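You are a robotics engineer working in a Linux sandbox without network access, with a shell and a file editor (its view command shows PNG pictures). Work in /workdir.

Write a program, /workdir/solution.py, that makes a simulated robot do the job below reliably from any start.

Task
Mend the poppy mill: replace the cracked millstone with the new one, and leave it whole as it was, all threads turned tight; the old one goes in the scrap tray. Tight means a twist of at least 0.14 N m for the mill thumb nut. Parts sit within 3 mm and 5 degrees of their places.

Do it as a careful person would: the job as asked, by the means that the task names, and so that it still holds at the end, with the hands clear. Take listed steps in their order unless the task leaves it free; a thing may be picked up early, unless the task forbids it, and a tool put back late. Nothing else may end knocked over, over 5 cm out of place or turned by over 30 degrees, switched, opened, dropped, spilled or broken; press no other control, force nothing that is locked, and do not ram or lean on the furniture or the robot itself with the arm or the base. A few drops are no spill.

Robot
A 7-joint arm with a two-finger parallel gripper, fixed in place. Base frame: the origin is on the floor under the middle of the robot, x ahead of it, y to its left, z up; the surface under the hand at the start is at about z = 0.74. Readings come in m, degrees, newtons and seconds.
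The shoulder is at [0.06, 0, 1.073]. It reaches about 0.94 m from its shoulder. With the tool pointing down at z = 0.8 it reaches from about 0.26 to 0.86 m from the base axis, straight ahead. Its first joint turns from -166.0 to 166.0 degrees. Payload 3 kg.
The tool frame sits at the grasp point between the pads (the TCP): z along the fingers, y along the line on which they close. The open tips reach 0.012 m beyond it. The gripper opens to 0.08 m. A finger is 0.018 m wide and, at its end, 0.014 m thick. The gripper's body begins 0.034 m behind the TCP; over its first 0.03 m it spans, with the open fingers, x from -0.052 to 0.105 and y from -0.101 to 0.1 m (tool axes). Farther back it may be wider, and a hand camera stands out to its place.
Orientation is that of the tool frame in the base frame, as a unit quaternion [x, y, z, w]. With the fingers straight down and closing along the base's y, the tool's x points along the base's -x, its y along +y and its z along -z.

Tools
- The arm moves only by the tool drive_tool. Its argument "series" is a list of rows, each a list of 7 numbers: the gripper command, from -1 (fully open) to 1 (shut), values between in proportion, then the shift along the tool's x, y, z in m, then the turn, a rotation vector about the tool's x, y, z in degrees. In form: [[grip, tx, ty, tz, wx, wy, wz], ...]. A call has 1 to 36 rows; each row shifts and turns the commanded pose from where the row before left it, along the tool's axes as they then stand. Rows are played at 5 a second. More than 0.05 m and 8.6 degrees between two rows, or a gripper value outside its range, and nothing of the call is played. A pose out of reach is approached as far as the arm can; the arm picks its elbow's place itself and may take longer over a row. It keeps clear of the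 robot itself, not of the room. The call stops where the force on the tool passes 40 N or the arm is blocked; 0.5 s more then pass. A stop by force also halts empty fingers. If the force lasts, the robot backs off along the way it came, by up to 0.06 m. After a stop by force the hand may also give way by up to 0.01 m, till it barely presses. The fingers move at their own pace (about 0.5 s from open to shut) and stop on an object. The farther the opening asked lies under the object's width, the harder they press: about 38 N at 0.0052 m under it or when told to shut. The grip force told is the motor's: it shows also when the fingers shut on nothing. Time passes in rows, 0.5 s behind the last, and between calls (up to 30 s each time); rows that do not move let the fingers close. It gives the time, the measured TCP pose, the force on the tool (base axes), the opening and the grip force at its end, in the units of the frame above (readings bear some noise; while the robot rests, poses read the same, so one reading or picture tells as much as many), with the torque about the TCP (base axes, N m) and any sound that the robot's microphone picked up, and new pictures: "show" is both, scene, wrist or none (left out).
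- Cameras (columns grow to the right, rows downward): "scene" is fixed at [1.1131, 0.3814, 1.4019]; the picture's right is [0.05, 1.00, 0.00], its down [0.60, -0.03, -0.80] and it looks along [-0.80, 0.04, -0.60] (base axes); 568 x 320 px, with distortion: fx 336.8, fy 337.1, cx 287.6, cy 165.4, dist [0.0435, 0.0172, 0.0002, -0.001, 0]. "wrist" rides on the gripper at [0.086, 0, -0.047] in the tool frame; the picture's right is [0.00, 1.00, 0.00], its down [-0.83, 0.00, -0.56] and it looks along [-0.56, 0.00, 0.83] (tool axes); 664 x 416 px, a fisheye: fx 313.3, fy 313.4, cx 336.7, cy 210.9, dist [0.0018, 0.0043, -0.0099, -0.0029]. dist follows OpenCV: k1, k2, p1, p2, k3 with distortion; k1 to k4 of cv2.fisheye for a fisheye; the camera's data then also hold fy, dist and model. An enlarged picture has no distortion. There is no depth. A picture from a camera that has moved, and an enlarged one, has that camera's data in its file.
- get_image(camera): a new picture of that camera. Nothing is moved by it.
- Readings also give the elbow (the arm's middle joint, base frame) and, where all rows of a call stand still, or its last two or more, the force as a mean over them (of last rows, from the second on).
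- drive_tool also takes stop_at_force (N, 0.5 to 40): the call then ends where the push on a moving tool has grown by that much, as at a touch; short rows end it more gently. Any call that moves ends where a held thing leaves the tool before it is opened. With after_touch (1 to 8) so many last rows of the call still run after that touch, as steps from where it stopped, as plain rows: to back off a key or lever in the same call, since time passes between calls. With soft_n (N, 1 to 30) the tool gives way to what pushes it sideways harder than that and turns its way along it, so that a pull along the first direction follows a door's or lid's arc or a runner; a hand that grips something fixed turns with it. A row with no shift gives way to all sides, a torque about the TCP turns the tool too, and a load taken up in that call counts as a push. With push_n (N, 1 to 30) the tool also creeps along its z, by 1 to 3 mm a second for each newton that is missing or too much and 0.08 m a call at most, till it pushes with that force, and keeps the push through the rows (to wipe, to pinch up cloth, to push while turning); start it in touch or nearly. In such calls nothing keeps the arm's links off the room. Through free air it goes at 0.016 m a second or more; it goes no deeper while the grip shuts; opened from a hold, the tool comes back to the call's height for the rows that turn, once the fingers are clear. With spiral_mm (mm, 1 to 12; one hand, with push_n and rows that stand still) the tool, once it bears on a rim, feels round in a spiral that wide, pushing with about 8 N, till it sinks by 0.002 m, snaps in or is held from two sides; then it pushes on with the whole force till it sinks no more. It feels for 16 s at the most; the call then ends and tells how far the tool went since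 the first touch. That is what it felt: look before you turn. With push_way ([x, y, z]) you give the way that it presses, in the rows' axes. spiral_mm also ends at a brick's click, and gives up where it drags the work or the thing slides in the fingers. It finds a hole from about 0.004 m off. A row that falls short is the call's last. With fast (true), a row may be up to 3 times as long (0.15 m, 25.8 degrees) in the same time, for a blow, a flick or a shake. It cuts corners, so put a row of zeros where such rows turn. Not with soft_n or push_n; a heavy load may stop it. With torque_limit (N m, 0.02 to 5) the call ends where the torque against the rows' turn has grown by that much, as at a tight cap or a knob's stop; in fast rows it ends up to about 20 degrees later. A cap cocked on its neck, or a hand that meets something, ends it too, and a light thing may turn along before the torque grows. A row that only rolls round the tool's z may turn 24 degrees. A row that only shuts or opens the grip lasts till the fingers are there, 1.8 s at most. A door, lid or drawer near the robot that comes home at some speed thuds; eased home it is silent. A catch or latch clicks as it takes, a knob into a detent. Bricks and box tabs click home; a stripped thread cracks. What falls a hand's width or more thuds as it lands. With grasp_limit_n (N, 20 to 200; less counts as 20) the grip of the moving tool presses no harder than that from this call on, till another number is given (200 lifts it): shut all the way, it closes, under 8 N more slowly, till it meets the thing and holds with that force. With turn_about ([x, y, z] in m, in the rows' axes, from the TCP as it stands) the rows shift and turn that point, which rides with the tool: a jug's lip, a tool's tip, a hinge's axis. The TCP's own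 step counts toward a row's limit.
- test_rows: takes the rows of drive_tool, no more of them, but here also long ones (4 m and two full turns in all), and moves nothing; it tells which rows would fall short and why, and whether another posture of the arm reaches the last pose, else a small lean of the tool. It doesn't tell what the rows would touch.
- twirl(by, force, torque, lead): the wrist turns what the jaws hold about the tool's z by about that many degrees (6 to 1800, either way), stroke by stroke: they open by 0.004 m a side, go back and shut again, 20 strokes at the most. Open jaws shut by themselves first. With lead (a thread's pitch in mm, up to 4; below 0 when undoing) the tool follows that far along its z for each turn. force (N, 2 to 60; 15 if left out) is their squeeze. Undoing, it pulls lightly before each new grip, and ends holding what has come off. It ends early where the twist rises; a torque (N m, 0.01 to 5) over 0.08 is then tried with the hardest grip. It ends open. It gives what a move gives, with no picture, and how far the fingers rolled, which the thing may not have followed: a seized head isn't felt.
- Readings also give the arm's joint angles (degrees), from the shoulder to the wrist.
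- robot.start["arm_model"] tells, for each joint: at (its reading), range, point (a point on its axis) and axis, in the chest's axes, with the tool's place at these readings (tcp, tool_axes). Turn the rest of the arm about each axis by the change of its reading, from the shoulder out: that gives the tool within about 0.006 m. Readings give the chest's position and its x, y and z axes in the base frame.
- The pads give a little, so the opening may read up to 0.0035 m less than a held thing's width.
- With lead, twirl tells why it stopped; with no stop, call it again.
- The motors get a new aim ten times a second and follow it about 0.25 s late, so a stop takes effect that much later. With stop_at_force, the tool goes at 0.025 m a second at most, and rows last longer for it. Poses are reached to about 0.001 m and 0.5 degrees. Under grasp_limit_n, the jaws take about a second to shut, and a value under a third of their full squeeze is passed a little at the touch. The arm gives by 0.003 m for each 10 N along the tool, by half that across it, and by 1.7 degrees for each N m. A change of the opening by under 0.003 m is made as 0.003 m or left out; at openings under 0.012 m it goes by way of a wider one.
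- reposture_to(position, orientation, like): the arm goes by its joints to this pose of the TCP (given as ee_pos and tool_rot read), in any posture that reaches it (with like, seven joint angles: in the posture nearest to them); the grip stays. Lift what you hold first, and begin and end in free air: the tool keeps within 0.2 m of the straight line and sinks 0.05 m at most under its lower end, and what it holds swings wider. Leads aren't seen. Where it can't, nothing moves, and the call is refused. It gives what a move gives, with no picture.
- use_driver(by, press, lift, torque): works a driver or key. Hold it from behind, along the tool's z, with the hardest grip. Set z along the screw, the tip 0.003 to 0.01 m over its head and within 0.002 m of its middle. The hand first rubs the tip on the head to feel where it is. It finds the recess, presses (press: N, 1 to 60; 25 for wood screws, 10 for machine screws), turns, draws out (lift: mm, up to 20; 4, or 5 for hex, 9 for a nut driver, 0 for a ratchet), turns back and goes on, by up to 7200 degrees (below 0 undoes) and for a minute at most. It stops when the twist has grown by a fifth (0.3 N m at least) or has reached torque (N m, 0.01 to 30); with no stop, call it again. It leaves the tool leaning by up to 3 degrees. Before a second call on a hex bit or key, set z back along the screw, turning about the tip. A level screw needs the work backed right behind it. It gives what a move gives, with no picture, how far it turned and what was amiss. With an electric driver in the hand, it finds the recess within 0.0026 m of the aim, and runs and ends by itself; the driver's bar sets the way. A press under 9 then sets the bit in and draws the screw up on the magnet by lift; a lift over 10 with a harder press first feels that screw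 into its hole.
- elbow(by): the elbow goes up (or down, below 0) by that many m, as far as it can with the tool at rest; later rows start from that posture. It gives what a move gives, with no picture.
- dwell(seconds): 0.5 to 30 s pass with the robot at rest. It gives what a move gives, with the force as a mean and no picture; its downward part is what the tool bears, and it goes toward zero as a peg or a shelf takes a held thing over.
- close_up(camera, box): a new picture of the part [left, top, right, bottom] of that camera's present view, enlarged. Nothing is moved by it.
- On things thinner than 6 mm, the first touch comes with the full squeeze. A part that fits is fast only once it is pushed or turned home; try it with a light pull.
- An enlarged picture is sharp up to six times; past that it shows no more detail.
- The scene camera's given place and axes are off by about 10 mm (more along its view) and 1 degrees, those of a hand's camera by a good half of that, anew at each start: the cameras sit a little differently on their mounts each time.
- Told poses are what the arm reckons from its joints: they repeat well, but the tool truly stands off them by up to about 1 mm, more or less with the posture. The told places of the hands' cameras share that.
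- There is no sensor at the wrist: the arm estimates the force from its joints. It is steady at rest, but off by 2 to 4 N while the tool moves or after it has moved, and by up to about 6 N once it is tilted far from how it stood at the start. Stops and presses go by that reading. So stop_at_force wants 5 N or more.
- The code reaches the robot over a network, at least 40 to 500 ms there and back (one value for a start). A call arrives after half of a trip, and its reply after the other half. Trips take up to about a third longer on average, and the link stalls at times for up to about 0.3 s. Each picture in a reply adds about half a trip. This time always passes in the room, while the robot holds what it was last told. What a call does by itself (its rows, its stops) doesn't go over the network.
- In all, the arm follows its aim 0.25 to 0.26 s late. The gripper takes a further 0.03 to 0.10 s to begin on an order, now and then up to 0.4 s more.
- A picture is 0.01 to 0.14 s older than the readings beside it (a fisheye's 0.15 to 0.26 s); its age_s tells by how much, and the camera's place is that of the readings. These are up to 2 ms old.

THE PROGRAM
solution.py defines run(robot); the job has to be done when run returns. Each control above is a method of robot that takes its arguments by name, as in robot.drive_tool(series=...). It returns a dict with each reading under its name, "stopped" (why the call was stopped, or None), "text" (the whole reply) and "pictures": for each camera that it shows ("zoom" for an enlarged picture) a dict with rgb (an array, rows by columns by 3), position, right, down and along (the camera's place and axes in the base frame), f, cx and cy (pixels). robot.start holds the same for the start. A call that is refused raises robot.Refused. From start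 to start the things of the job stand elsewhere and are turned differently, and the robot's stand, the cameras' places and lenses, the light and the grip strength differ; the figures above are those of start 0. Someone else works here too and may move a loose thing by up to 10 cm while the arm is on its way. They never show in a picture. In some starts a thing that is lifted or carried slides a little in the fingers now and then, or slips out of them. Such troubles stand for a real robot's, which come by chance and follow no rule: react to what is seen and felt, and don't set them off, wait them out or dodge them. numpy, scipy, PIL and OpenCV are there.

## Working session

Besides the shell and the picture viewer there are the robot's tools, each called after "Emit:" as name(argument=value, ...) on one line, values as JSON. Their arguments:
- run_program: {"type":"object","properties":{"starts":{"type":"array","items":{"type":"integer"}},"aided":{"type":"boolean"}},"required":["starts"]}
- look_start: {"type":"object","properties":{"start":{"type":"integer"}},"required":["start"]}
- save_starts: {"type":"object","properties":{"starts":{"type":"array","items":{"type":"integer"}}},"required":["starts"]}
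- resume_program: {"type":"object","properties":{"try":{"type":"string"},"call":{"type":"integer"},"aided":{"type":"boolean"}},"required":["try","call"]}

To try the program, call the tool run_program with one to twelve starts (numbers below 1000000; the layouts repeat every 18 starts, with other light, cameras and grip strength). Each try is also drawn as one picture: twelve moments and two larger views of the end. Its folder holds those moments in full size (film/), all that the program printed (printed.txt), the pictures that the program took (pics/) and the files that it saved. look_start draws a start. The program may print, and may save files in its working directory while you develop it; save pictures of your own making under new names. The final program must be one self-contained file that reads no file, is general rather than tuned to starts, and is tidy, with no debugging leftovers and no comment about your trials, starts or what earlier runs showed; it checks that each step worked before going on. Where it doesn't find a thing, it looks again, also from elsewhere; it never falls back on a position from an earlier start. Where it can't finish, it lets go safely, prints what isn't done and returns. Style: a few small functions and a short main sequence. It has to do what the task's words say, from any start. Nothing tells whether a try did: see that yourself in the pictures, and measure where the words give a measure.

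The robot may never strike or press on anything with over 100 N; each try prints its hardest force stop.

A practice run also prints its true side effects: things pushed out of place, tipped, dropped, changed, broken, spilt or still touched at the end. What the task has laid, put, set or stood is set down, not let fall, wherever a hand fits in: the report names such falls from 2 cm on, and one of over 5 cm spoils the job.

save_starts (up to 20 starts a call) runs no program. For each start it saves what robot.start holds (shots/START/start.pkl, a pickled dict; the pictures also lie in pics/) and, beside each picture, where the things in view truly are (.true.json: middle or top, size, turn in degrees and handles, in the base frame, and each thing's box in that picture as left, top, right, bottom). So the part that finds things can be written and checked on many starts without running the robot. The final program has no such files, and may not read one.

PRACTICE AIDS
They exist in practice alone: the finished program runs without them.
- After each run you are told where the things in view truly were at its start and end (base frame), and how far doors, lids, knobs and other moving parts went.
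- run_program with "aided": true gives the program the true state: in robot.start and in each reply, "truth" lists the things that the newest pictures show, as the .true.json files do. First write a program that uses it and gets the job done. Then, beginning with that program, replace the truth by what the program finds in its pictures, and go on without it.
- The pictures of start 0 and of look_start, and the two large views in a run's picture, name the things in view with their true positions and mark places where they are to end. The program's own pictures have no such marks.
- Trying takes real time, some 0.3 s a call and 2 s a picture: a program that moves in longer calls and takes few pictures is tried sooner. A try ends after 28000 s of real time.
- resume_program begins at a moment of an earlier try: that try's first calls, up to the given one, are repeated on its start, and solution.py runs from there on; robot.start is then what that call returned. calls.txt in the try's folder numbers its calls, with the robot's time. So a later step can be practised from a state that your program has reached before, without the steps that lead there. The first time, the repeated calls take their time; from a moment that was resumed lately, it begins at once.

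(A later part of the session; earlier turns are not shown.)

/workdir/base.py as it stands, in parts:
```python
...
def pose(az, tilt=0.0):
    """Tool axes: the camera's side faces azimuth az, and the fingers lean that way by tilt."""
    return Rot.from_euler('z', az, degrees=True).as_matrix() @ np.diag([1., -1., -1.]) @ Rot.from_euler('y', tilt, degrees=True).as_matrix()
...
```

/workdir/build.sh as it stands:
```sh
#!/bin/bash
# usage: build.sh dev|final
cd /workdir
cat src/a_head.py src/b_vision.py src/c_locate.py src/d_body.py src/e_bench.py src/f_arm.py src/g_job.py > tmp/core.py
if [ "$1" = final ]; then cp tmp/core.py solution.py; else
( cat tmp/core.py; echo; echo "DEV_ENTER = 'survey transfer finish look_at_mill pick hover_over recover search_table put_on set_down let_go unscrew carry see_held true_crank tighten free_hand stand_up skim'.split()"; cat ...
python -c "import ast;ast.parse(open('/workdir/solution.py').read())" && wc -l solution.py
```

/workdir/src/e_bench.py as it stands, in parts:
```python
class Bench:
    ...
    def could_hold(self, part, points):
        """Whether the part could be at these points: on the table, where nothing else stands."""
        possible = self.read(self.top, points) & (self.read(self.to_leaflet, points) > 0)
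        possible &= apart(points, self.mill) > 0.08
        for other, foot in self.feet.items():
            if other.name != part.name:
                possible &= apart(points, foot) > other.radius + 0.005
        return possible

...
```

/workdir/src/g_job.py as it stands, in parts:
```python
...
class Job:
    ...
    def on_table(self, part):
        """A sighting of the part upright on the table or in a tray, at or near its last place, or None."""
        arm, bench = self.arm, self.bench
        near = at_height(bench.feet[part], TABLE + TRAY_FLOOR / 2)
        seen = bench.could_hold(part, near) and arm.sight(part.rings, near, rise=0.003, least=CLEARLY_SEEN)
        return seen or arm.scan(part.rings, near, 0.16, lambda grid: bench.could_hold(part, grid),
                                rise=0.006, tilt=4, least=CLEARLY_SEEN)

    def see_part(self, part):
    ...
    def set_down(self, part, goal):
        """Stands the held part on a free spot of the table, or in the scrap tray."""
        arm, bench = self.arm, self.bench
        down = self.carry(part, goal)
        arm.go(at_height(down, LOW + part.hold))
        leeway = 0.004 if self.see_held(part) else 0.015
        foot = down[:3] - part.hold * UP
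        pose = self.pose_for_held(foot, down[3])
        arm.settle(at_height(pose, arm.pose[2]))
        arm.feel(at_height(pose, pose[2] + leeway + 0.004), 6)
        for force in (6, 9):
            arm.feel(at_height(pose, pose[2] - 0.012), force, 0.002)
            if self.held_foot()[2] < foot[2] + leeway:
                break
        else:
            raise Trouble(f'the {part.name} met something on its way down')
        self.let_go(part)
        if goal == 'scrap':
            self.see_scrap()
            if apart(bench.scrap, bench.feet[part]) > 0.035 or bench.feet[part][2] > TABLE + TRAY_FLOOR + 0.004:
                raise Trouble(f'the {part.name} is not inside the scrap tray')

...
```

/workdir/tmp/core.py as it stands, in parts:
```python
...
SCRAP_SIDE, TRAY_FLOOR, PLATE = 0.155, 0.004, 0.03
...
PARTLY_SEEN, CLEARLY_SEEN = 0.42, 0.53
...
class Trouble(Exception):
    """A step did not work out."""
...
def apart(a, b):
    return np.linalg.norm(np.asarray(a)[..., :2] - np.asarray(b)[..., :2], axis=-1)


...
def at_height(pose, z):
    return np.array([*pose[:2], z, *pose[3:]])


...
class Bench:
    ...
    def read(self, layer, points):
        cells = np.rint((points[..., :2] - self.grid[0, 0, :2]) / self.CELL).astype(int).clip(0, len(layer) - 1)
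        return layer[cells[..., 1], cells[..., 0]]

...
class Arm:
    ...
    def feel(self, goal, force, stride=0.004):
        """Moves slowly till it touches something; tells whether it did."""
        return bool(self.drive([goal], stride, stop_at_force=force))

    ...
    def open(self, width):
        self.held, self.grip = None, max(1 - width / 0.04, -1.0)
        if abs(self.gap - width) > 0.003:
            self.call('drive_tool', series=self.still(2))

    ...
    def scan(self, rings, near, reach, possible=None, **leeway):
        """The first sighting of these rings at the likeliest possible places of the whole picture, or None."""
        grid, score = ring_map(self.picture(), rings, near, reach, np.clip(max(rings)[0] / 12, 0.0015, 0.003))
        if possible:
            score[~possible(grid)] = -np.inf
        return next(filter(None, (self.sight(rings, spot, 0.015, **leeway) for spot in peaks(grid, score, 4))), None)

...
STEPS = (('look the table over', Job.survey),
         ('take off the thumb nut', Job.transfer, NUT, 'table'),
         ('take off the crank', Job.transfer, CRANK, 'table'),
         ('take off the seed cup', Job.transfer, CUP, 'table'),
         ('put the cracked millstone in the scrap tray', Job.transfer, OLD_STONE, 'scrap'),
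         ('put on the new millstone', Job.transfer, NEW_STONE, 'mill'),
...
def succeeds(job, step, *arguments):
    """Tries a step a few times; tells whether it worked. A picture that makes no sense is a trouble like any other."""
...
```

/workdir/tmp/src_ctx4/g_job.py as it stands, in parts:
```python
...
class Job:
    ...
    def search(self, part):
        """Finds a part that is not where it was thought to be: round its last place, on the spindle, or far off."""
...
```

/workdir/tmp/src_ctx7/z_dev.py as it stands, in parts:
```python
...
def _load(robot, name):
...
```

```bash
cd /workdir && python - <<'EOF'
import re,glob,numpy as np,collections
D=collections.defaultdict(list); n=0
for f in glob.glob('/workdir/runs/0[234]*/log.txt'):
    L=open(f).read().splitlines(); mz=None
    for i,l in enumerate(L):
        m=re.search(r'locate n\d+ r0.0688 near\[.*?, .*?, (\S+)\] reach0.012',l)
        if m: mz=float(m[1])
        m=re.search(r'locate n(\d) r(\S+) near\[.*?, .*?, 0.742\] reach(\S+) -> \[.*?, .*?, (\S+)\].*share (\S+)',l)
        if m and mz and float(m[5])>.53: D[m[2]].append(round(1000*(float(m[4])-mz),1))
        if l.startswith('>> let_go') and re.search(r"stop_at_force': [69]}",L[i-1]):
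            n+=1
            if 'STOP' not in L[i-1]: print('no touch',f,L[i-1][:140])
print(n)
for k,d in D.items(): d.sort(); print(k,d[:8],d[-3:])
EOF
```

```text
148
0.0139 [-3.6, -3.6, -3.6, -3.5, -3.4, -0.2, 0.0, 0.0] [1.0, 1.0, 1.1]
0.012 [-0.8, -0.7, -0.7, -0.7, -0.6, -0.6, -0.6, -0.6] [0.1, 0.1, 0.2]
0.0268 [-0.1, -0.1, -0.1, -0.1, 0.0, 0.0, 0.0, 0.0] [0.6, 0.6, 0.7]
0.0439 [-1.0, 2.8, 2.8, 2.9, 2.9, 2.9, 3.0, 3.0] [4.0, 4.0, 4.0]
```

```bash
cd /workdir && python - <<'EOF'
def sub(path, old, new):
    s = open(path).read()
    assert s.count(old) == 1, (path, old, s.count(old))
    open(path, 'w').write(s.replace(old, new))
e='src/e_bench.py'; g='src/g_job.py'
sub(e, '''        """Whether the part could be at these points: on the table, where nothing else stands."""
        possible = self.read(self.top, points) & (self.read(self.to_leaflet, points) > 0)
''', '''        """Whether the part could be at these points: on the table or in a tray, where nothing else stands."""
        possible = self.read(self.top, points) & (self.read(self.to_leaflet, points) > 0)
        possible |= np.minimum(apart(points, self.scrap), apart(points, self.tray)) < SCRAP_SIDE / 2
''')
sub(g, '''        return seen or arm.scan(part.rings, near, 0.16, lambda grid: bench.could_hold(part, grid),
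                                rise=0.006, tilt=4, least=CLEARLY_SEEN)
''', '''        seen = seen or arm.scan(part.rings, near, 0.16, lambda grid: bench.could_hold(part, grid),
                                rise=0.006, tilt=4, least=CLEARLY_SEEN)
        # A part that lies upside down shows its rim too low.
        return seen if seen and seen.foot[2] > bench.mill[2] - 0.002 else None
''')
sub(g, '''            arm.feel(at_height(pose, pose[2] - 0.012), force, 0.002)
''', '''            if not arm.feel(at_height(pose, pose[2] - 0.012), force, 0.002):
                raise Trouble(f'the {part.name} finds nothing to stand on')
''')
EOF
./build.sh dev; cat tmp/x1.py | head -30; sed -n 80,144p src/z_dev.py; ls runs/041_start1097 runs/041_start1050; grep -n ">> transfer 0 thumb nut mill" -B3 runs/041_start1097/log.txt | cut -c1-100
```

```text
1493 solution.py


def _truth(robot, tag):
    r = robot.get_image(camera='scene')
    _log(tag, [(t['name'], t['yaw'], t.get('tilt'), t.get('foot_top_z')) for t in r['truth'] if 'crank' in t['name'] or 'nut' in t['name'] or t['name'] == 'poppy mill'])


def _run(robot):
    job = _load(robot, STATE)
    arm, bench = job.arm, job.bench
    bench.stack.append(NUT); bench.feet[NUT] = bench.mill + NUT.seat * UP
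    g = grip_pose(NUT, bench.feet[NUT], arm.pose[3])
    arm.open(0.05)
    arm.go(at_height(g, 0.96)); arm.feel(g, 10)
    _truth(robot, 'T0')
    for tq in (0.14, 0.2, 0.2, 0.25, 0.3, 0.35, 0.4, 0.5, 0.6, 0.8, 1.0):
        arm.call('twirl', by=90, force=20, lead=PITCH_MM, torque=tq)
        _truth(robot, f'T{tq}')
STATE='/workdir/runs/011_start8/state_207.pkl'

def _load(robot, name):
    d = _pk.load(open(name, 'rb'))
    parts = {p.name: p for p in (OLD_STONE, NEW_STONE, CUP, CRANK, NUT)}
    now, robot.start = robot.start, d['start']
    job = Job(robot)
    job.__dict__.update(d['job'])
    job.bench = Bench.__new__(Bench)
    job.bench.__dict__.update(d['bench'])
    job.bench.__dict__.setdefault('tray', TRAY0.get(name.split('/')[-2], job.bench.feet.get('new millstone')))
    job.bench.stack = [parts[p] for p in job.bench.stack]
    job.bench.feet = {parts[p]: v for p, v in job.bench.feet.items()}
    job.arm.mount[:], job.arm.grip = d['mount'], d['grip']
    job.lookouts = [Lookout(p, q, View(data, tool, job.arm.mount)) for p, q, data, tool in d['lookouts']]
    job.arm.note(robot.dwell(seconds=0.5), d['heading'])
    return job


def _enter(owner, name):
    fn = getattr(owner, name)

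    def wrapped_fn(self, *a, **k):
        _log(f'>> {name}', *[_f(x, 3) if isinstance(x, np.ndarray) else getattr(x, 'name', x) for x in a])
        if name in ('transfer', 'finish') and a[0] <= 1:
            _dump(self, f'state_{_N[0]}.pkl')
        return fn(self, *a, **k)
    setattr(owner, name, wrapped_fn)


_wrap(globals(), 'locate', lambda o, view, rings, centre, reach, *a, **k: f'n{len(rings)} r{max(rings)[0]} near{_f(centre)} reach{reach} -> {_f(o.foot)} ax{_f(np.degrees(o.turn.apply(UP)[:2]),1)} share {o.share:.2f}')
_wrap(globals(), 'locate_fallen', lambda o, view, part, near: f'{part.name} near{_f(near,3)} -> {_f(o.foot,3)} tilt {tilt_of(o):.0f} az {heading_of(o.turn.apply(UP)):.0f} share {o.share:.2f}')
_wrap(globals(), 'calibrate', lambda o, *a: f'{_f(o[0])} mount {_f(o[1])}')
_wrap(globals(), 'crank_heading', lambda o, *a: f'{o}')
_wrap(globals(), 'find_scrap_tray', lambda o, *a: f'{None if o is None else _f(o)}')
for _m in DEV_ENTER:
    if hasattr(Job, _m):
        _enter(Job, _m)
STEPS = tuple((n, getattr(Job, f.__name__), *a) for n, f, *a in STEPS)
_run = run
_ROBOT = [None]
_init = Trouble.__init__


def _trouble(self, *a):
    _init(self, *a)
    _log('  !! TROUBLE', a)
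    if 'slipped' in a[0] and _ROBOT[0].start.get('truth'):
        _ROBOT[0].dwell(seconds=2)
        for cam in ('scene', 'wrist'):
            r = _ROBOT[0].get_image(camera=cam)
            for t in r.get('truth') or []:
                _log('     truth', {k: v for k, v in t.items() if k not in ('box', 'size')}) if t['name'] in a[0].replace('seed', 'brass seed').replace('crank ', 'mill crank ').replace('thumb', 'mill thumb') else None


Trouble.__init__ = _trouble


def run(robot):
    try:
        _ROBOT[0] = _Proxy(robot)
        _run(_ROBOT[0])
    except Exception:
        _log(_tb.format_exc())
        print('EXC', _tb.format_exc().strip().splitlines()[-1])
    _log('END')
runs/041_start1050:
calls.txt
film
film.png
log.txt
pics
printed.txt
solution.py
state_122.pkl
state_153.pkl
state_28.pkl
state_73.pkl
state_99.pkl

runs/041_start1097:
calls.txt
film
film.png
log.txt
pics
printed.txt
solution.py
state_198.pkl
state_223.pkl
state_249.pkl
state_272.pkl
state_284.pkl
state_29.pkl
state_335.pkl
state_361.pkl
state_396.pkl
state_606.pkl
state_80.pkl
state_97.pkl
548-  -- locate n2 r0.012 near[0.3394, 0.5221, 0.8696] reach0.001 -> [0.3392, 0.5217, 0.872] ax[2.6,
549-#361 close_up {'camera': 'wrist', 'box': [144.0, 1.0, 558.0, 415.0]}
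550-  -- crank_heading 20.629641301874308 [0.1s]
551:>> transfer 0 thumb nut mill
```

```bash
cd /workdir && cat > tmp/x7.py <<'EOF'


def _run(robot):
    job = _load(robot, '/workdir/runs/041_start1097/state_361.pkl')
    for name, *step in STEPS[-2:]:
        print(name, succeeds(job, *step))
EOF
./build.sh dev tmp/x7.py
```

```text
1499 solution.py
```

Emit:
resume_program(try="041_start1097", call=361)

```text
start 1097: the program ran to its end; ended at 1342 s after 164 calls; force stops 0; side effects: none; picture: runs/046_start1097/film.png
truly, at the start (base frame, m): poppy mill middle [0.339, 0.522, 0.82], turned -1.0 degrees; new millstone middle [0.023, 0.6, 0.765], turned 12.0 degrees; brass seed cup middle [0.339, 0.522, 0.853], turned -1.0 degrees; mill crank middle [0.37, 0.532, 0.889], turned 19.0 degrees; mill thumb nut middle [0.339, 0.522, 0.893], turned -1.0 degrees; cracked millstone middle [0.339, 0.522, 0.815], turned -1.0 degrees; scrap top [0.598, 0.496, 0.744], turned 32.0 degrees; small wooden tray middle [0.023, 0.6, 0.746], turned 12.0 degrees
truly, at the end (base frame, m): poppy mill middle [0.339, 0.522, 0.82], turned -1.0 degrees; new millstone middle [0.339, 0.522, 0.815], turned 32.0 degrees; brass seed cup middle [0.339, 0.522, 0.853], turned -119.0 degrees; mill crank middle [0.37, 0.532, 0.889], turned 19.0 degrees; mill thumb nut middle [0.339, 0.522, 0.893], turned -81.0 degrees; cracked millstone middle [0.604, 0.498, 0.765], turned -121.0 degrees; scrap top [0.598, 0.496, 0.744], turned 32.0 degrees
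Trouble: the thumb nut is not where it was seen.
screw on the thumb nut True
tighten the thumb nut True
```

```bash
cd /workdir && grep ">> \|!!\|locate_fallen.*share 0.[5-9]\|n2 r0.0139" runs/046_start1097/log.txt | grep -v "skim\|carry" | cut -c1-150 | head -60; ./build.sh final; cp solution.py tmp/final_047.py
```

```text
>> transfer 0 thumb nut mill
>> pick thumb nut mill
>> hover_over thumb nut mill
  -- locate n2 r0.0139 near[0.1494, 0.4473, 0.742] reach0.012 -> [0.1367, 0.4602, 0.7452] ax[0.0, 0.0] share 0.19 [0.2s]
  -- locate n2 r0.0139 near[0.1584, 0.3978, 0.742] reach0.015 -> [0.1603, 0.3985, 0.737] ax[-0.0, -0.0] share 0.55 [0.4s]
  !! TROUBLE ('the thumb nut is not where it was seen',)
>> transfer 1 thumb nut mill
>> free_hand
>> recover thumb nut 0
>> look_at_mill 0
  -- locate n2 r0.0139 near[0.3394, 0.5218, 0.8855] reach0.001 -> [0.3395, 0.5212, 0.8848] ax[0.8, 1.6] share 0.25 [0.5s]
  -- locate n2 r0.0139 near[0.3394, 0.5218, 0.9055] reach0.001 -> [0.3379, 0.521, 0.8922] ax[0.2, -1.5] share 0.11 [0.5s]
>> search_table thumb nut
  -- locate_fallen thumb nut near[0.154, 0.402, 0.74] -> [0.16, 0.398, 0.756] tilt 180 az -114 share 0.52 [1.0s]
  -- locate_fallen thumb nut near[0.159, 0.397, 0.74] -> [0.16, 0.397, 0.756] tilt 180 az -156 share 0.84 [1.6s]
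>> stand_up thumb nut Sighting(foot=array([0.15974868, 0.39734269, 0.75581913]), turn=Rotation.from_matrix(array([[-9.88092705e-01,  1.53856861e-01, -
>> search_table thumb nut
  -- locate_fallen thumb nut near[0.154, 0.457, 0.74] -> [0.15, 0.452, 0.755] tilt 90 az -6 share 0.84 [1.5s]
>> stand_up thumb nut Sighting(foot=array([0.14969564, 0.45232627, 0.75469076]), turn=Rotation.from_matrix(array([[ 1.00826031e-01, -2.54584106e-04,  
>> search_table thumb nut
  -- locate_fallen thumb nut near[0.149, 0.447, 0.74] -> [0.15, 0.445, 0.74] tilt 0 az 55 share 0.76 [1.4s]
>> pick thumb nut mill
>> hover_over thumb nut mill
  -- locate n2 r0.0139 near[0.1498, 0.4452, 0.742] reach0.012 -> [0.1509, 0.4454, 0.7411] ax[0.0, -0.0] share 0.95 [0.1s]
>> put_on thumb nut
>> see_held thumb nut
  -- locate n2 r0.0139 near[0.3391, 0.5223, 0.9266] reach0.01 -> [0.3395, 0.5224, 0.9265] ax[-0.4, 0.2] share 0.93 [0.3s]
>> tighten
>> let_go thumb nut
  -- locate n2 r0.0139 near[0.3394, 0.5218, 0.8877] reach0.001 -> [0.3393, 0.5216, 0.8856] ax[0.1, 0.2] share 0.95 [0.3s]
>> finish 0
>> true_crank
>> tighten
  -- locate n2 r0.0139 near[0.3395, 0.5222, 0.8856] reach0.001 -> [0.3394, 0.522, 0.8853] ax[-0.0, 0.0] share 0.92 [0.3s]
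1347 solution.py
```

View /workdir/runs/046_start1097/film.png

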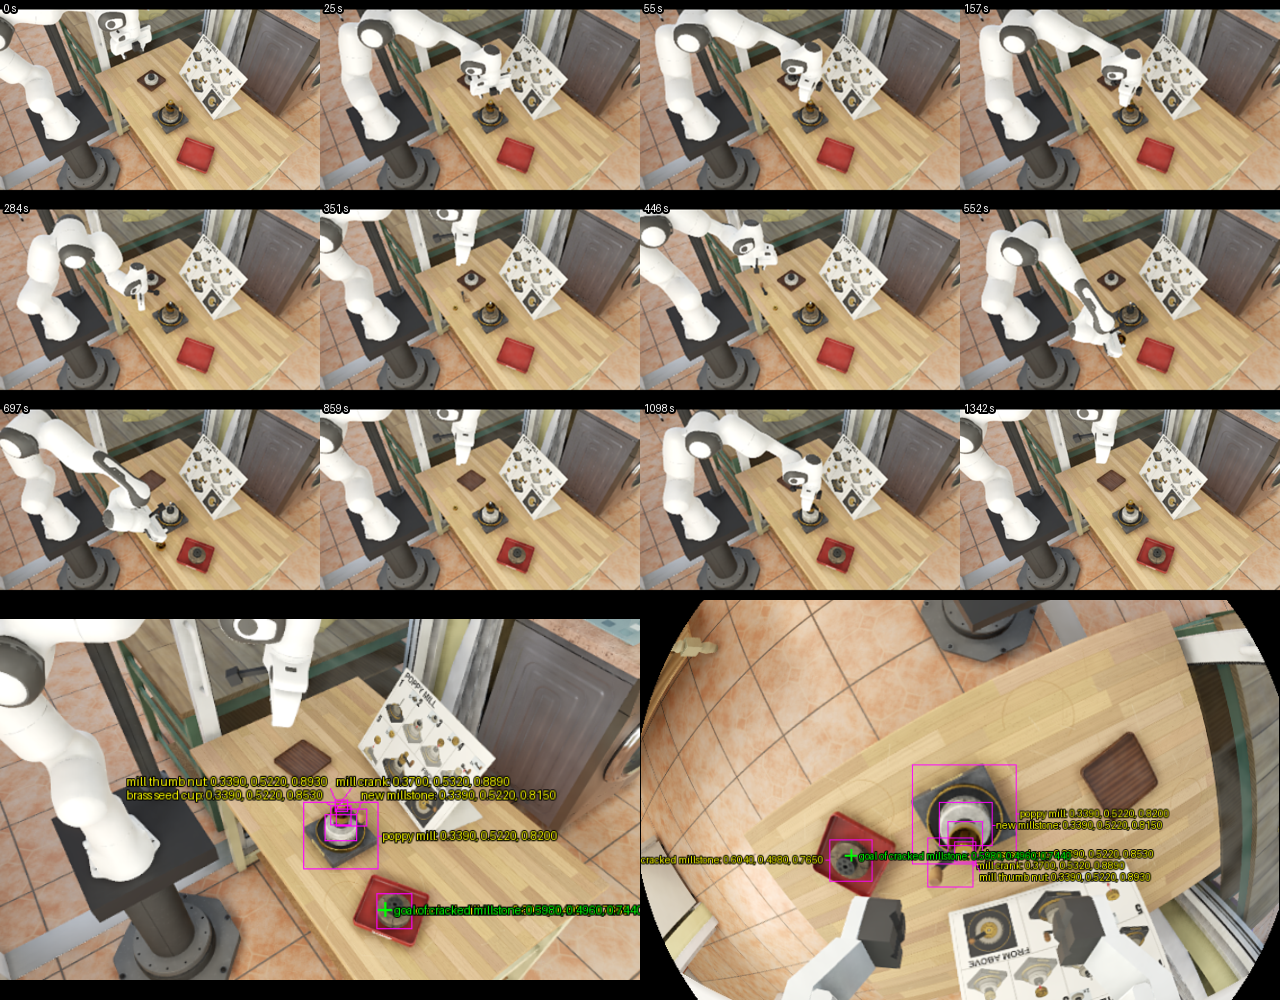

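Emit:
run_program(starts=[1050,62,63,64,65,66,67,68,69,70,71,72], aided=false)

```text
start 1050: the program ran to its end; ended at 985 s after 297 calls; force stops 0; side effects: none; picture: runs/047_start1050/film.png
truly, at the start (base frame, m): poppy mill middle [0.206, 0.507, 0.82], turned 10.0 degrees; new millstone middle [-0.015, 0.537, 0.765], turned 19.0 degrees; brass seed cup middle [0.206, 0.507, 0.853], turned 10.0 degrees; mill crank middle [0.234, 0.523, 0.889], turned 30.0 degrees; mill thumb nut middle [0.206, 0.507, 0.893], turned 10.0 degrees; cracked millstone middle [0.206, 0.507, 0.815], turned 10.0 degrees; scrap top [0.494, 0.502, 0.744], turned -21.0 degrees; small wooden tray middle [-0.015, 0.537, 0.746], turned 19.0 degrees
truly, at the end (base frame, m): poppy mill middle [0.206, 0.507, 0.82], turned 10.0 degrees; new millstone middle [0.206, 0.507, 0.815], turned 59.0 degrees; brass seed cup middle [0.207, 0.507, 0.853], turned 30.0 degrees; mill crank middle [0.234, 0.523, 0.889], turned 29.0 degrees; mill thumb nut middle [0.206, 0.507, 0.893], turned -129.0 degrees; cracked millstone middle [0.499, 0.503, 0.765], turned 29.0 degrees; scrap top [0.494, 0.502, 0.744], turned -21.0 degrees
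truly, parts that move: sliding patio door slides from 0 (shut) to 950 (open) mm: 950 at the start, 950 to 950 on the way, 950 at the end
The mill is mended.

start 62: the program ran to its end; ended at 883 s after 294 calls; force stops 0; side effects: none; picture: runs/047_start62/film.png
truly, at the start (base frame, m): poppy mill middle [0.353, 0.493, 0.82], turned -39.0 degrees; new millstone middle [0.009, 0.449, 0.765], turned -11.0 degrees; brass seed cup middle [0.353, 0.493, 0.853], turned -39.0 degrees; mill crank middle [0.384, 0.482, 0.889], turned -19.0 degrees; mill thumb nut middle [0.353, 0.493, 0.893], turned -39.0 degrees; cracked millstone middle [0.353, 0.493, 0.815], turned -39.0 degrees; scrap top [0.579, 0.489, 0.744], turned 21.0 degrees; small wooden tray middle [0.009, 0.449, 0.746], turned -11.0 degrees; poppy mill leaflet middle [0.147, 0.774, 0.873], turned 14.0 degrees
truly, at the end (base frame, m): poppy mill middle [0.353, 0.493, 0.82], turned -39.0 degrees; new millstone middle [0.353, 0.493, 0.815], turned -31.0 degrees; brass seed cup middle [0.354, 0.493, 0.853], turned -144.0 degrees; mill crank middle [0.383, 0.483, 0.889], turned -19.0 degrees; mill thumb nut middle [0.353, 0.493, 0.893], turned 45.0 degrees; cracked millstone middle [0.585, 0.49, 0.765], turned -179.0 degrees; scrap top [0.579, 0.489, 0.744], turned 21.0 degrees
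The mill is mended.

start 63: the program ran to its end; ended at 904 s after 299 calls; force stops 0; side effects: none; picture: runs/047_start63/film.png
truly, at the start (base frame, m): poppy mill middle [0.278, 0.545, 0.82], turned -44.0 degrees; new millstone middle [-0.015, 0.707, 0.765], turned -61.0 degrees; brass seed cup middle [0.278, 0.545, 0.853], turned -44.0 degrees; mill crank middle [0.307, 0.532, 0.889], turned -24.0 degrees; mill thumb nut middle [0.278, 0.545, 0.893], turned -44.0 degrees; cracked millstone middle [0.278, 0.545, 0.815], turned -44.0 degrees; scrap top [0.502, 0.372, 0.744], turned -70.0 degrees; scrap tray middle [0.502, 0.372, 0.751], turned -70.0 degrees
truly, at the end (base frame, m): poppy mill middle [0.278, 0.545, 0.82], turned -44.0 degrees; new millstone middle [0.278, 0.545, 0.815], turned -41.0 degrees; brass seed cup middle [0.277, 0.545, 0.853], turned -45.0 degrees; mill crank middle [0.307, 0.532, 0.889], turned -25.0 degrees; mill thumb nut middle [0.278, 0.545, 0.893], turned 163.0 degrees; cracked millstone middle [0.506, 0.369, 0.765], turned -43.0 degrees; scrap top [0.502, 0.372, 0.744], turned -70.0 degrees
The mill is mended.

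start 64: the program ran to its end; ended at 939 s after 279 calls; force stops 0; side effects: none; picture: runs/047_start64/film.png
truly, at the start (base frame, m): poppy mill middle [0.707, 0.074, 0.82], turned -54.0 degrees; new millstone middle [0.536, 0.26, 0.765], turned -64.0 degrees; brass seed cup middle [0.707, 0.074, 0.853], turned -54.0 degrees; mill crank middle [0.733, 0.056, 0.889], turned -34.0 degrees; mill thumb nut middle [0.707, 0.074, 0.893], turned -54.0 degrees; cracked millstone middle [0.707, 0.074, 0.815], turned -54.0 degrees; scrap top [0.958, -0.005, 0.744], turned -40.0 degrees
truly, at the end (base frame, m): poppy mill middle [0.707, 0.074, 0.82], turned -54.0 degrees; new millstone middle [0.706, 0.074, 0.815], turned -44.0 degrees; brass seed cup middle [0.706, 0.075, 0.853], turned -89.0 degrees; mill crank middle [0.733, 0.056, 0.889], turned -34.0 degrees; mill thumb nut middle [0.707, 0.074, 0.893], turned -99.0 degrees; cracked millstone middle [0.947, -0.006, 0.765], turned -154.0 degrees; scrap top [0.958, -0.005, 0.744], turned -40.0 degrees
The mill is mended.

start 65: the program ran to its end; ended at 980 s after 286 calls; force stops 0; side effects: none; picture: runs/047_start65/film.png
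truly, at the start (base frame, m): poppy mill middle [0.319, 0.526, 0.82], turned 26.0 degrees; new millstone middle [0.044, 0.555, 0.765], turned -3.0 degrees; brass seed cup middle [0.319, 0.526, 0.853], turned 26.0 degrees; mill crank middle [0.342, 0.549, 0.889], turned 46.0 degrees; mill thumb nut middle [0.319, 0.526, 0.893], turned 26.0 degrees; cracked millstone middle [0.319, 0.526, 0.815], turned 26.0 degrees; scrap top [0.59, 0.429, 0.744], turned 33.0 degrees
truly, at the end (base frame, m): poppy mill middle [0.319, 0.526, 0.82], turned 26.0 degrees; new millstone middle [0.319, 0.526, 0.815], turned 97.0 degrees; brass seed cup middle [0.319, 0.526, 0.853], turned 5.0 degrees; mill crank middle [0.342, 0.549, 0.889], turned 46.0 degrees; mill thumb nut middle [0.319, 0.526, 0.893], turned 139.0 degrees; cracked millstone middle [0.592, 0.427, 0.765], turned 65.0 degrees; scrap top [0.59, 0.429, 0.744], turned 33.0 degrees
The mill is mended.

start 66: the program ran to its end; ended at 1151 s after 429 calls; force stops 0; side effects: none; picture: runs/047_start66/film.png
truly, at the start (base frame, m): poppy mill middle [0.333, 0.692, 0.82], turned 1.0 degrees; new millstone middle [0.141, 0.567, 0.765], turned -16.0 degrees; brass seed cup middle [0.333, 0.692, 0.853], turned 1.0 degrees; mill crank middle [0.363, 0.704, 0.889], turned 21.0 degrees; mill thumb nut middle [0.333, 0.692, 0.893], turned 1.0 degrees; cracked millstone middle [0.333, 0.692, 0.815], turned 1.0 degrees; scrap top [0.605, 0.659, 0.744], turned 9.0 degrees; small wooden tray middle [0.141, 0.567, 0.746], turned -16.0 degrees
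truly, at the end (base frame, m): poppy mill middle [0.333, 0.692, 0.82], turned 1.0 degrees; new millstone middle [0.333, 0.693, 0.815], turned -32.0 degrees; brass seed cup middle [0.332, 0.692, 0.853], turned -85.0 degrees; mill crank middle [0.363, 0.704, 0.889], turned 21.0 degrees; mill thumb nut middle [0.333, 0.692, 0.893], turned -171.0 degrees; cracked millstone middle [0.609, 0.661, 0.765], turned -17.0 degrees; scrap top [0.605, 0.659, 0.744], turned 9.0 degrees
Trouble: the new millstone slipped out of the fingers.
Trouble: the seed cup slipped out of the fingers.
Trouble: the seed cup slipped out of the fingers.
Trouble: the crank slipped out of the fingers.
The mill is mended.

start 67: the program ran to its end; ended at 947 s after 290 calls; force stops 0; side effects: none; picture: runs/047_start67/film.png
truly, at the start (base frame, m): poppy mill middle [0.29, 0.494, 0.82], turned -30.0 degrees; new millstone middle [0.07, 0.399, 0.765], turned 28.0 degrees; brass seed cup middle [0.29, 0.494, 0.853], turned -30.0 degrees; mill crank middle [0.322, 0.488, 0.889], turned -10.0 degrees; mill thumb nut middle [0.29, 0.494, 0.893], turned -30.0 degrees; cracked millstone middle [0.29, 0.494, 0.815], turned -30.0 degrees; scrap top [0.587, 0.46, 0.744], turned -12.0 degrees
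truly, at the end (base frame, m): poppy mill middle [0.29, 0.494, 0.82], turned -30.0 degrees; new millstone middle [0.29, 0.494, 0.815], turned 68.0 degrees; brass seed cup middle [0.289, 0.494, 0.853], turned -50.0 degrees; mill crank middle [0.321, 0.488, 0.889], turned -11.0 degrees; mill thumb nut middle [0.29, 0.494, 0.893], turned -104.0 degrees; cracked millstone middle [0.595, 0.462, 0.765], turned -50.0 degrees; scrap top [0.587, 0.46, 0.744], turned -12.0 degrees
truly, parts that move: sliding patio door slides from 0 (shut) to 950 (open) mm: 950 at the start, 950 to 950 on the way, 950 at the end
The mill is mended.

start 68: the program ran to its end; ended at 888 s after 286 calls; force stops 0; side effects: none; picture: runs/047_start68/film.png
truly, at the start (base frame, m): poppy mill middle [0.374, 0.557, 0.82], turned -12.0 degrees; new millstone middle [0.059, 0.469, 0.765], turned 23.0 degrees; brass seed cup middle [0.374, 0.557, 0.853], turned -12.0 degrees; mill crank middle [0.406, 0.562, 0.889], turned 8.0 degrees; mill thumb nut middle [0.374, 0.557, 0.893], turned -12.0 degrees; cracked millstone middle [0.374, 0.557, 0.815], turned -12.0 degrees; scrap top [0.635, 0.472, 0.744], turned -27.0 degrees
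truly, at the end (base frame, m): poppy mill middle [0.374, 0.557, 0.82], turned -12.0 degrees; new millstone middle [0.374, 0.558, 0.815], turned 103.0 degrees; brass seed cup middle [0.374, 0.557, 0.853], turned 28.0 degrees; mill crank middle [0.406, 0.562, 0.889], turned 8.0 degrees; mill thumb nut middle [0.374, 0.557, 0.893], turned 27.0 degrees; cracked millstone middle [0.639, 0.47, 0.765], turned 47.0 degrees; scrap top [0.635, 0.472, 0.744], turned -27.0 degrees
truly, parts that move: sliding patio door slides from 0 (shut) to 950 (open) mm: 950 at the start, 950 to 950 on the way, 950 at the end
The mill is mended.

start 69: the program ran to its end; ended at 876 s after 293 calls; force stops 0; side effects: none; picture: runs/047_start69/film.png
truly, at the start (base frame, m): poppy mill middle [0.387, 0.553, 0.82], turned 18.0 degrees; new millstone middle [0.115, 0.549, 0.765], turned -16.0 degrees; brass seed cup middle [0.387, 0.553, 0.853], turned 18.0 degrees; mill crank middle [0.413, 0.573, 0.889], turned 38.0 degrees; mill thumb nut middle [0.387, 0.553, 0.893], turned 18.0 degrees; cracked millstone middle [0.387, 0.553, 0.815], turned 18.0 degrees; scrap top [0.6, 0.449, 0.744], turned -13.0 degrees
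truly, at the end (base frame, m): poppy mill middle [0.387, 0.553, 0.82], turned 18.0 degrees; new millstone middle [0.387, 0.553, 0.815], turned 5.0 degrees; brass seed cup middle [0.387, 0.552, 0.853], turned 19.0 degrees; mill crank middle [0.413, 0.572, 0.889], turned 38.0 degrees; mill thumb nut middle [0.387, 0.553, 0.893], turned 153.0 degrees; cracked millstone middle [0.608, 0.449, 0.765], turned 79.0 degrees; scrap top [0.6, 0.449, 0.744], turned -13.0 degrees
The mill is mended.

start 70: the program ran to its end; ended at 976 s after 284 calls; force stops 0; side effects: none; picture: runs/047_start70/film.png
truly, at the start (base frame, m): poppy mill middle [0.229, 0.606, 0.82], turned -23.0 degrees; new millstone middle [0.02, 0.655, 0.765], turned 3.0 degrees; brass seed cup middle [0.229, 0.606, 0.853], turned -23.0 degrees; mill crank middle [0.261, 0.604, 0.889], turned -3.0 degrees; mill thumb nut middle [0.229, 0.606, 0.893], turned -23.0 degrees; cracked millstone middle [0.229, 0.606, 0.815], turned -23.0 degrees; scrap top [0.517, 0.589, 0.744], turned 26.0 degrees; small wooden tray middle [0.02, 0.655, 0.746], turned 3.0 degrees
truly, at the end (base frame, m): poppy mill middle [0.229, 0.606, 0.82], turned -23.0 degrees; new millstone middle [0.229, 0.606, 0.815], turned 43.0 degrees; brass seed cup middle [0.229, 0.606, 0.853], turned -77.0 degrees; mill crank middle [0.261, 0.604, 0.889], turned -3.0 degrees; mill thumb nut middle [0.229, 0.606, 0.893], turned 154.0 degrees; cracked millstone middle [0.521, 0.59, 0.765], turned 17.0 degrees; scrap top [0.517, 0.589, 0.744], turned 26.0 degrees
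The mill is mended.

start 71: the program ran to its end; ended at 926 s after 290 calls; force stops 0; side effects: none; picture: runs/047_start71/film.png
truly, at the start (base frame, m): poppy mill middle [0.339, 0.522, 0.82], turned -1.0 degrees; new millstone middle [0.023, 0.6, 0.765], turned 12.0 degrees; brass seed cup middle [0.339, 0.522, 0.853], turned -1.0 degrees; mill crank middle [0.37, 0.532, 0.889], turned 19.0 degrees; mill thumb nut middle [0.339, 0.522, 0.893], turned -1.0 degrees; cracked millstone middle [0.339, 0.522, 0.815], turned -1.0 degrees; scrap top [0.598, 0.496, 0.744], turned 32.0 degrees
truly, at the end (base frame, m): poppy mill middle [0.339, 0.522, 0.82], turned -1.0 degrees; new millstone middle [0.339, 0.522, 0.815], turned 32.0 degrees; brass seed cup middle [0.34, 0.522, 0.853], turned -102.0 degrees; mill crank middle [0.37, 0.532, 0.889], turned 19.0 degrees; mill thumb nut middle [0.339, 0.522, 0.893], turned 81.0 degrees; cracked millstone middle [0.604, 0.498, 0.765], turned -140.0 degrees; scrap top [0.598, 0.496, 0.744], turned 32.0 degrees
truly, parts that move: sliding patio door slides from 0 (shut) to 950 (open) mm: 950 at the start, 950 to 950 on the way, 950 at the end
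The mill is mended.

start 72: the program ran to its end; ended at 1030 s after 296 calls; force stops 0; side effects: none; picture: runs/047_start72/film.png
truly, at the start (base frame, m): poppy mill middle [0.259, 0.457, 0.82], turned -45.0 degrees; new millstone middle [0.033, 0.386, 0.765], turned 5.0 degrees; brass seed cup middle [0.259, 0.457, 0.853], turned -45.0 degrees; mill crank middle [0.289, 0.443, 0.889], turned -25.0 degrees; mill thumb nut middle [0.259, 0.457, 0.893], turned -45.0 degrees; cracked millstone middle [0.259, 0.457, 0.815], turned -45.0 degrees; scrap top [0.617, 0.476, 0.744], turned -15.0 degrees
truly, at the end (base frame, m): poppy mill middle [0.259, 0.457, 0.82], turned -45.0 degrees; new millstone middle [0.259, 0.456, 0.815], turned 82.0 degrees; brass seed cup middle [0.259, 0.456, 0.853], turned -65.0 degrees; mill crank middle [0.288, 0.443, 0.889], turned -25.0 degrees; mill thumb nut middle [0.259, 0.457, 0.893], turned 50.0 degrees; cracked millstone middle [0.619, 0.477, 0.765], turned 174.0 degrees; scrap top [0.617, 0.476, 0.744], turned -15.0 degrees
The mill is mended.
```

```bash
cd /workdir && cmp solution.py tmp/final_047.py && echo same && wc -l solution.py && python3 -c "import ast;ast.parse(open('solution.py').read());print('parses')" && grep -nE "open\(|truth|pickle|imwrite|\.save|DEBUG|debug" solution.py; ls runs | tail -15; ls runs/047_start66
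```

```text
same
1347 solution.py
parses
745:    def open(self, width):
850:        arm.open(0.08)
932:        arm.open(0.08)
1056:        self.arm.open(part.width + FINGER_ROOM)
1063:        arm.open(part.width + FINGER_ROOM)
1224:        arm.open(lying.width + FINGER_ROOM)
1257:            arm.open(min(arm.gap + FINGER_ROOM, 0.08))
1283:        self.arm.open(part.width + FINGER_ROOM)
044_start1060
045_start1060
046_start1097
047_start1050
047_start62
047_start63
047_start64
047_start65
047_start66
047_start67
047_start68
047_start69
047_start70
047_start71
047_start72
calls.txt
film
film.png
pics
printed.txt
solution.py
```

View /workdir/runs/047_start66/film.png

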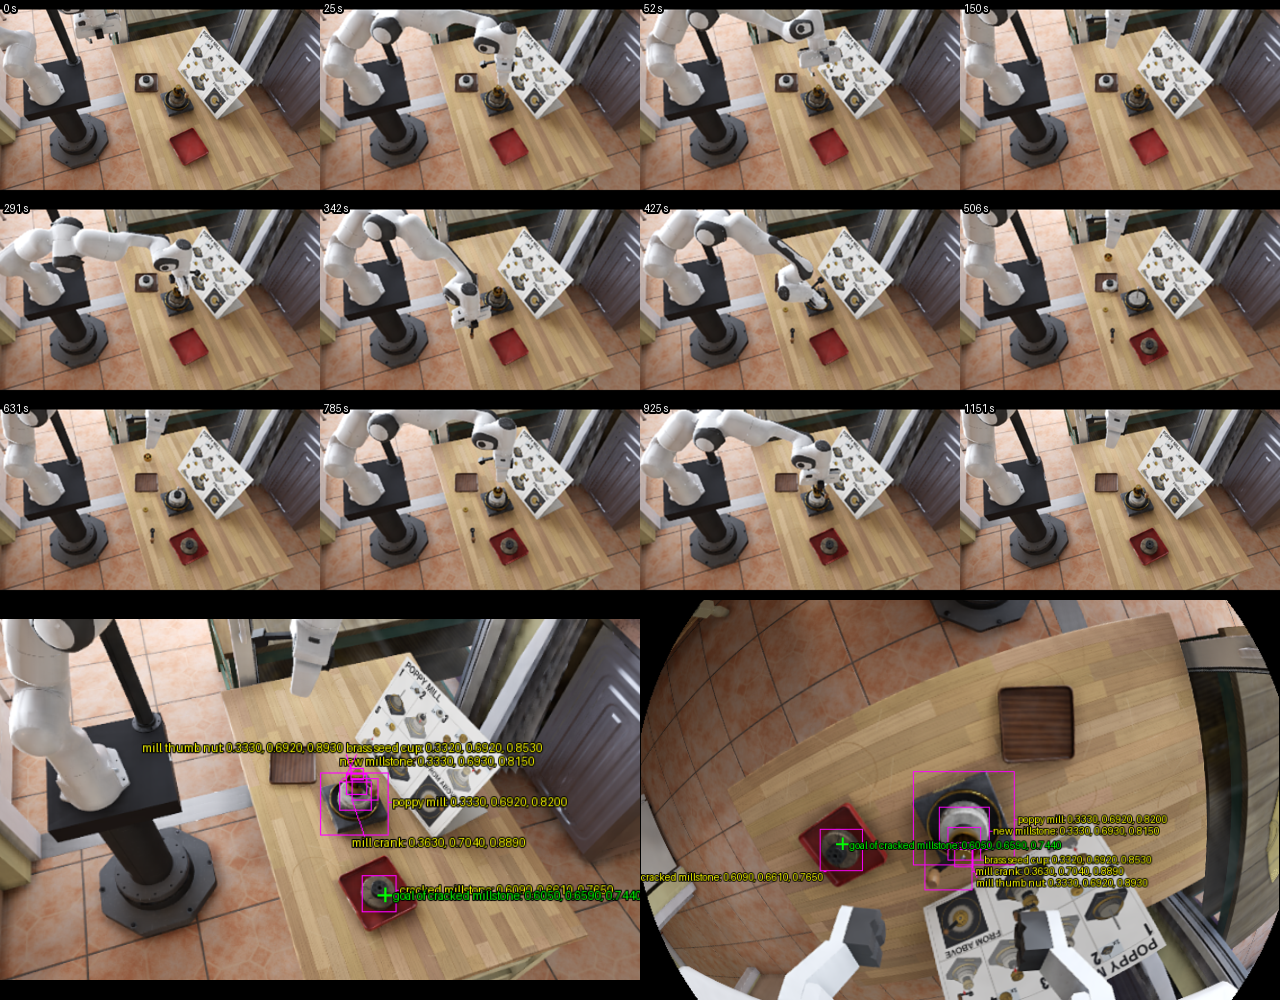

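```bash
cd /workdir && for d in runs/047_*; do cmp -s solution.py $d/solution.py && s=same || s=DIFFERENT; echo "$d $s :: $(tail -n 1 $d/printed.txt)"; done; echo; cat runs/047_start66/printed.txt
```

```text
runs/047_start1050 same :: The mill is mended.
runs/047_start62 same :: The mill is mended.
runs/047_start63 same :: The mill is mended.
runs/047_start64 same :: The mill is mended.
runs/047_start65 same :: The mill is mended.
runs/047_start66 same :: The mill is mended.
runs/047_start67 same :: The mill is mended.
runs/047_start68 same :: The mill is mended.
runs/047_start69 same :: The mill is mended.
runs/047_start70 same :: The mill is mended.
runs/047_start71 same :: The mill is mended.
runs/047_start72 same :: The mill is mended.

Trouble: the new millstone slipped out of the fingers.
Trouble: the seed cup slipped out of the fingers.
Trouble: the seed cup slipped out of the fingers.
Trouble: the crank slipped out of the fingers.
The mill is mended.
```

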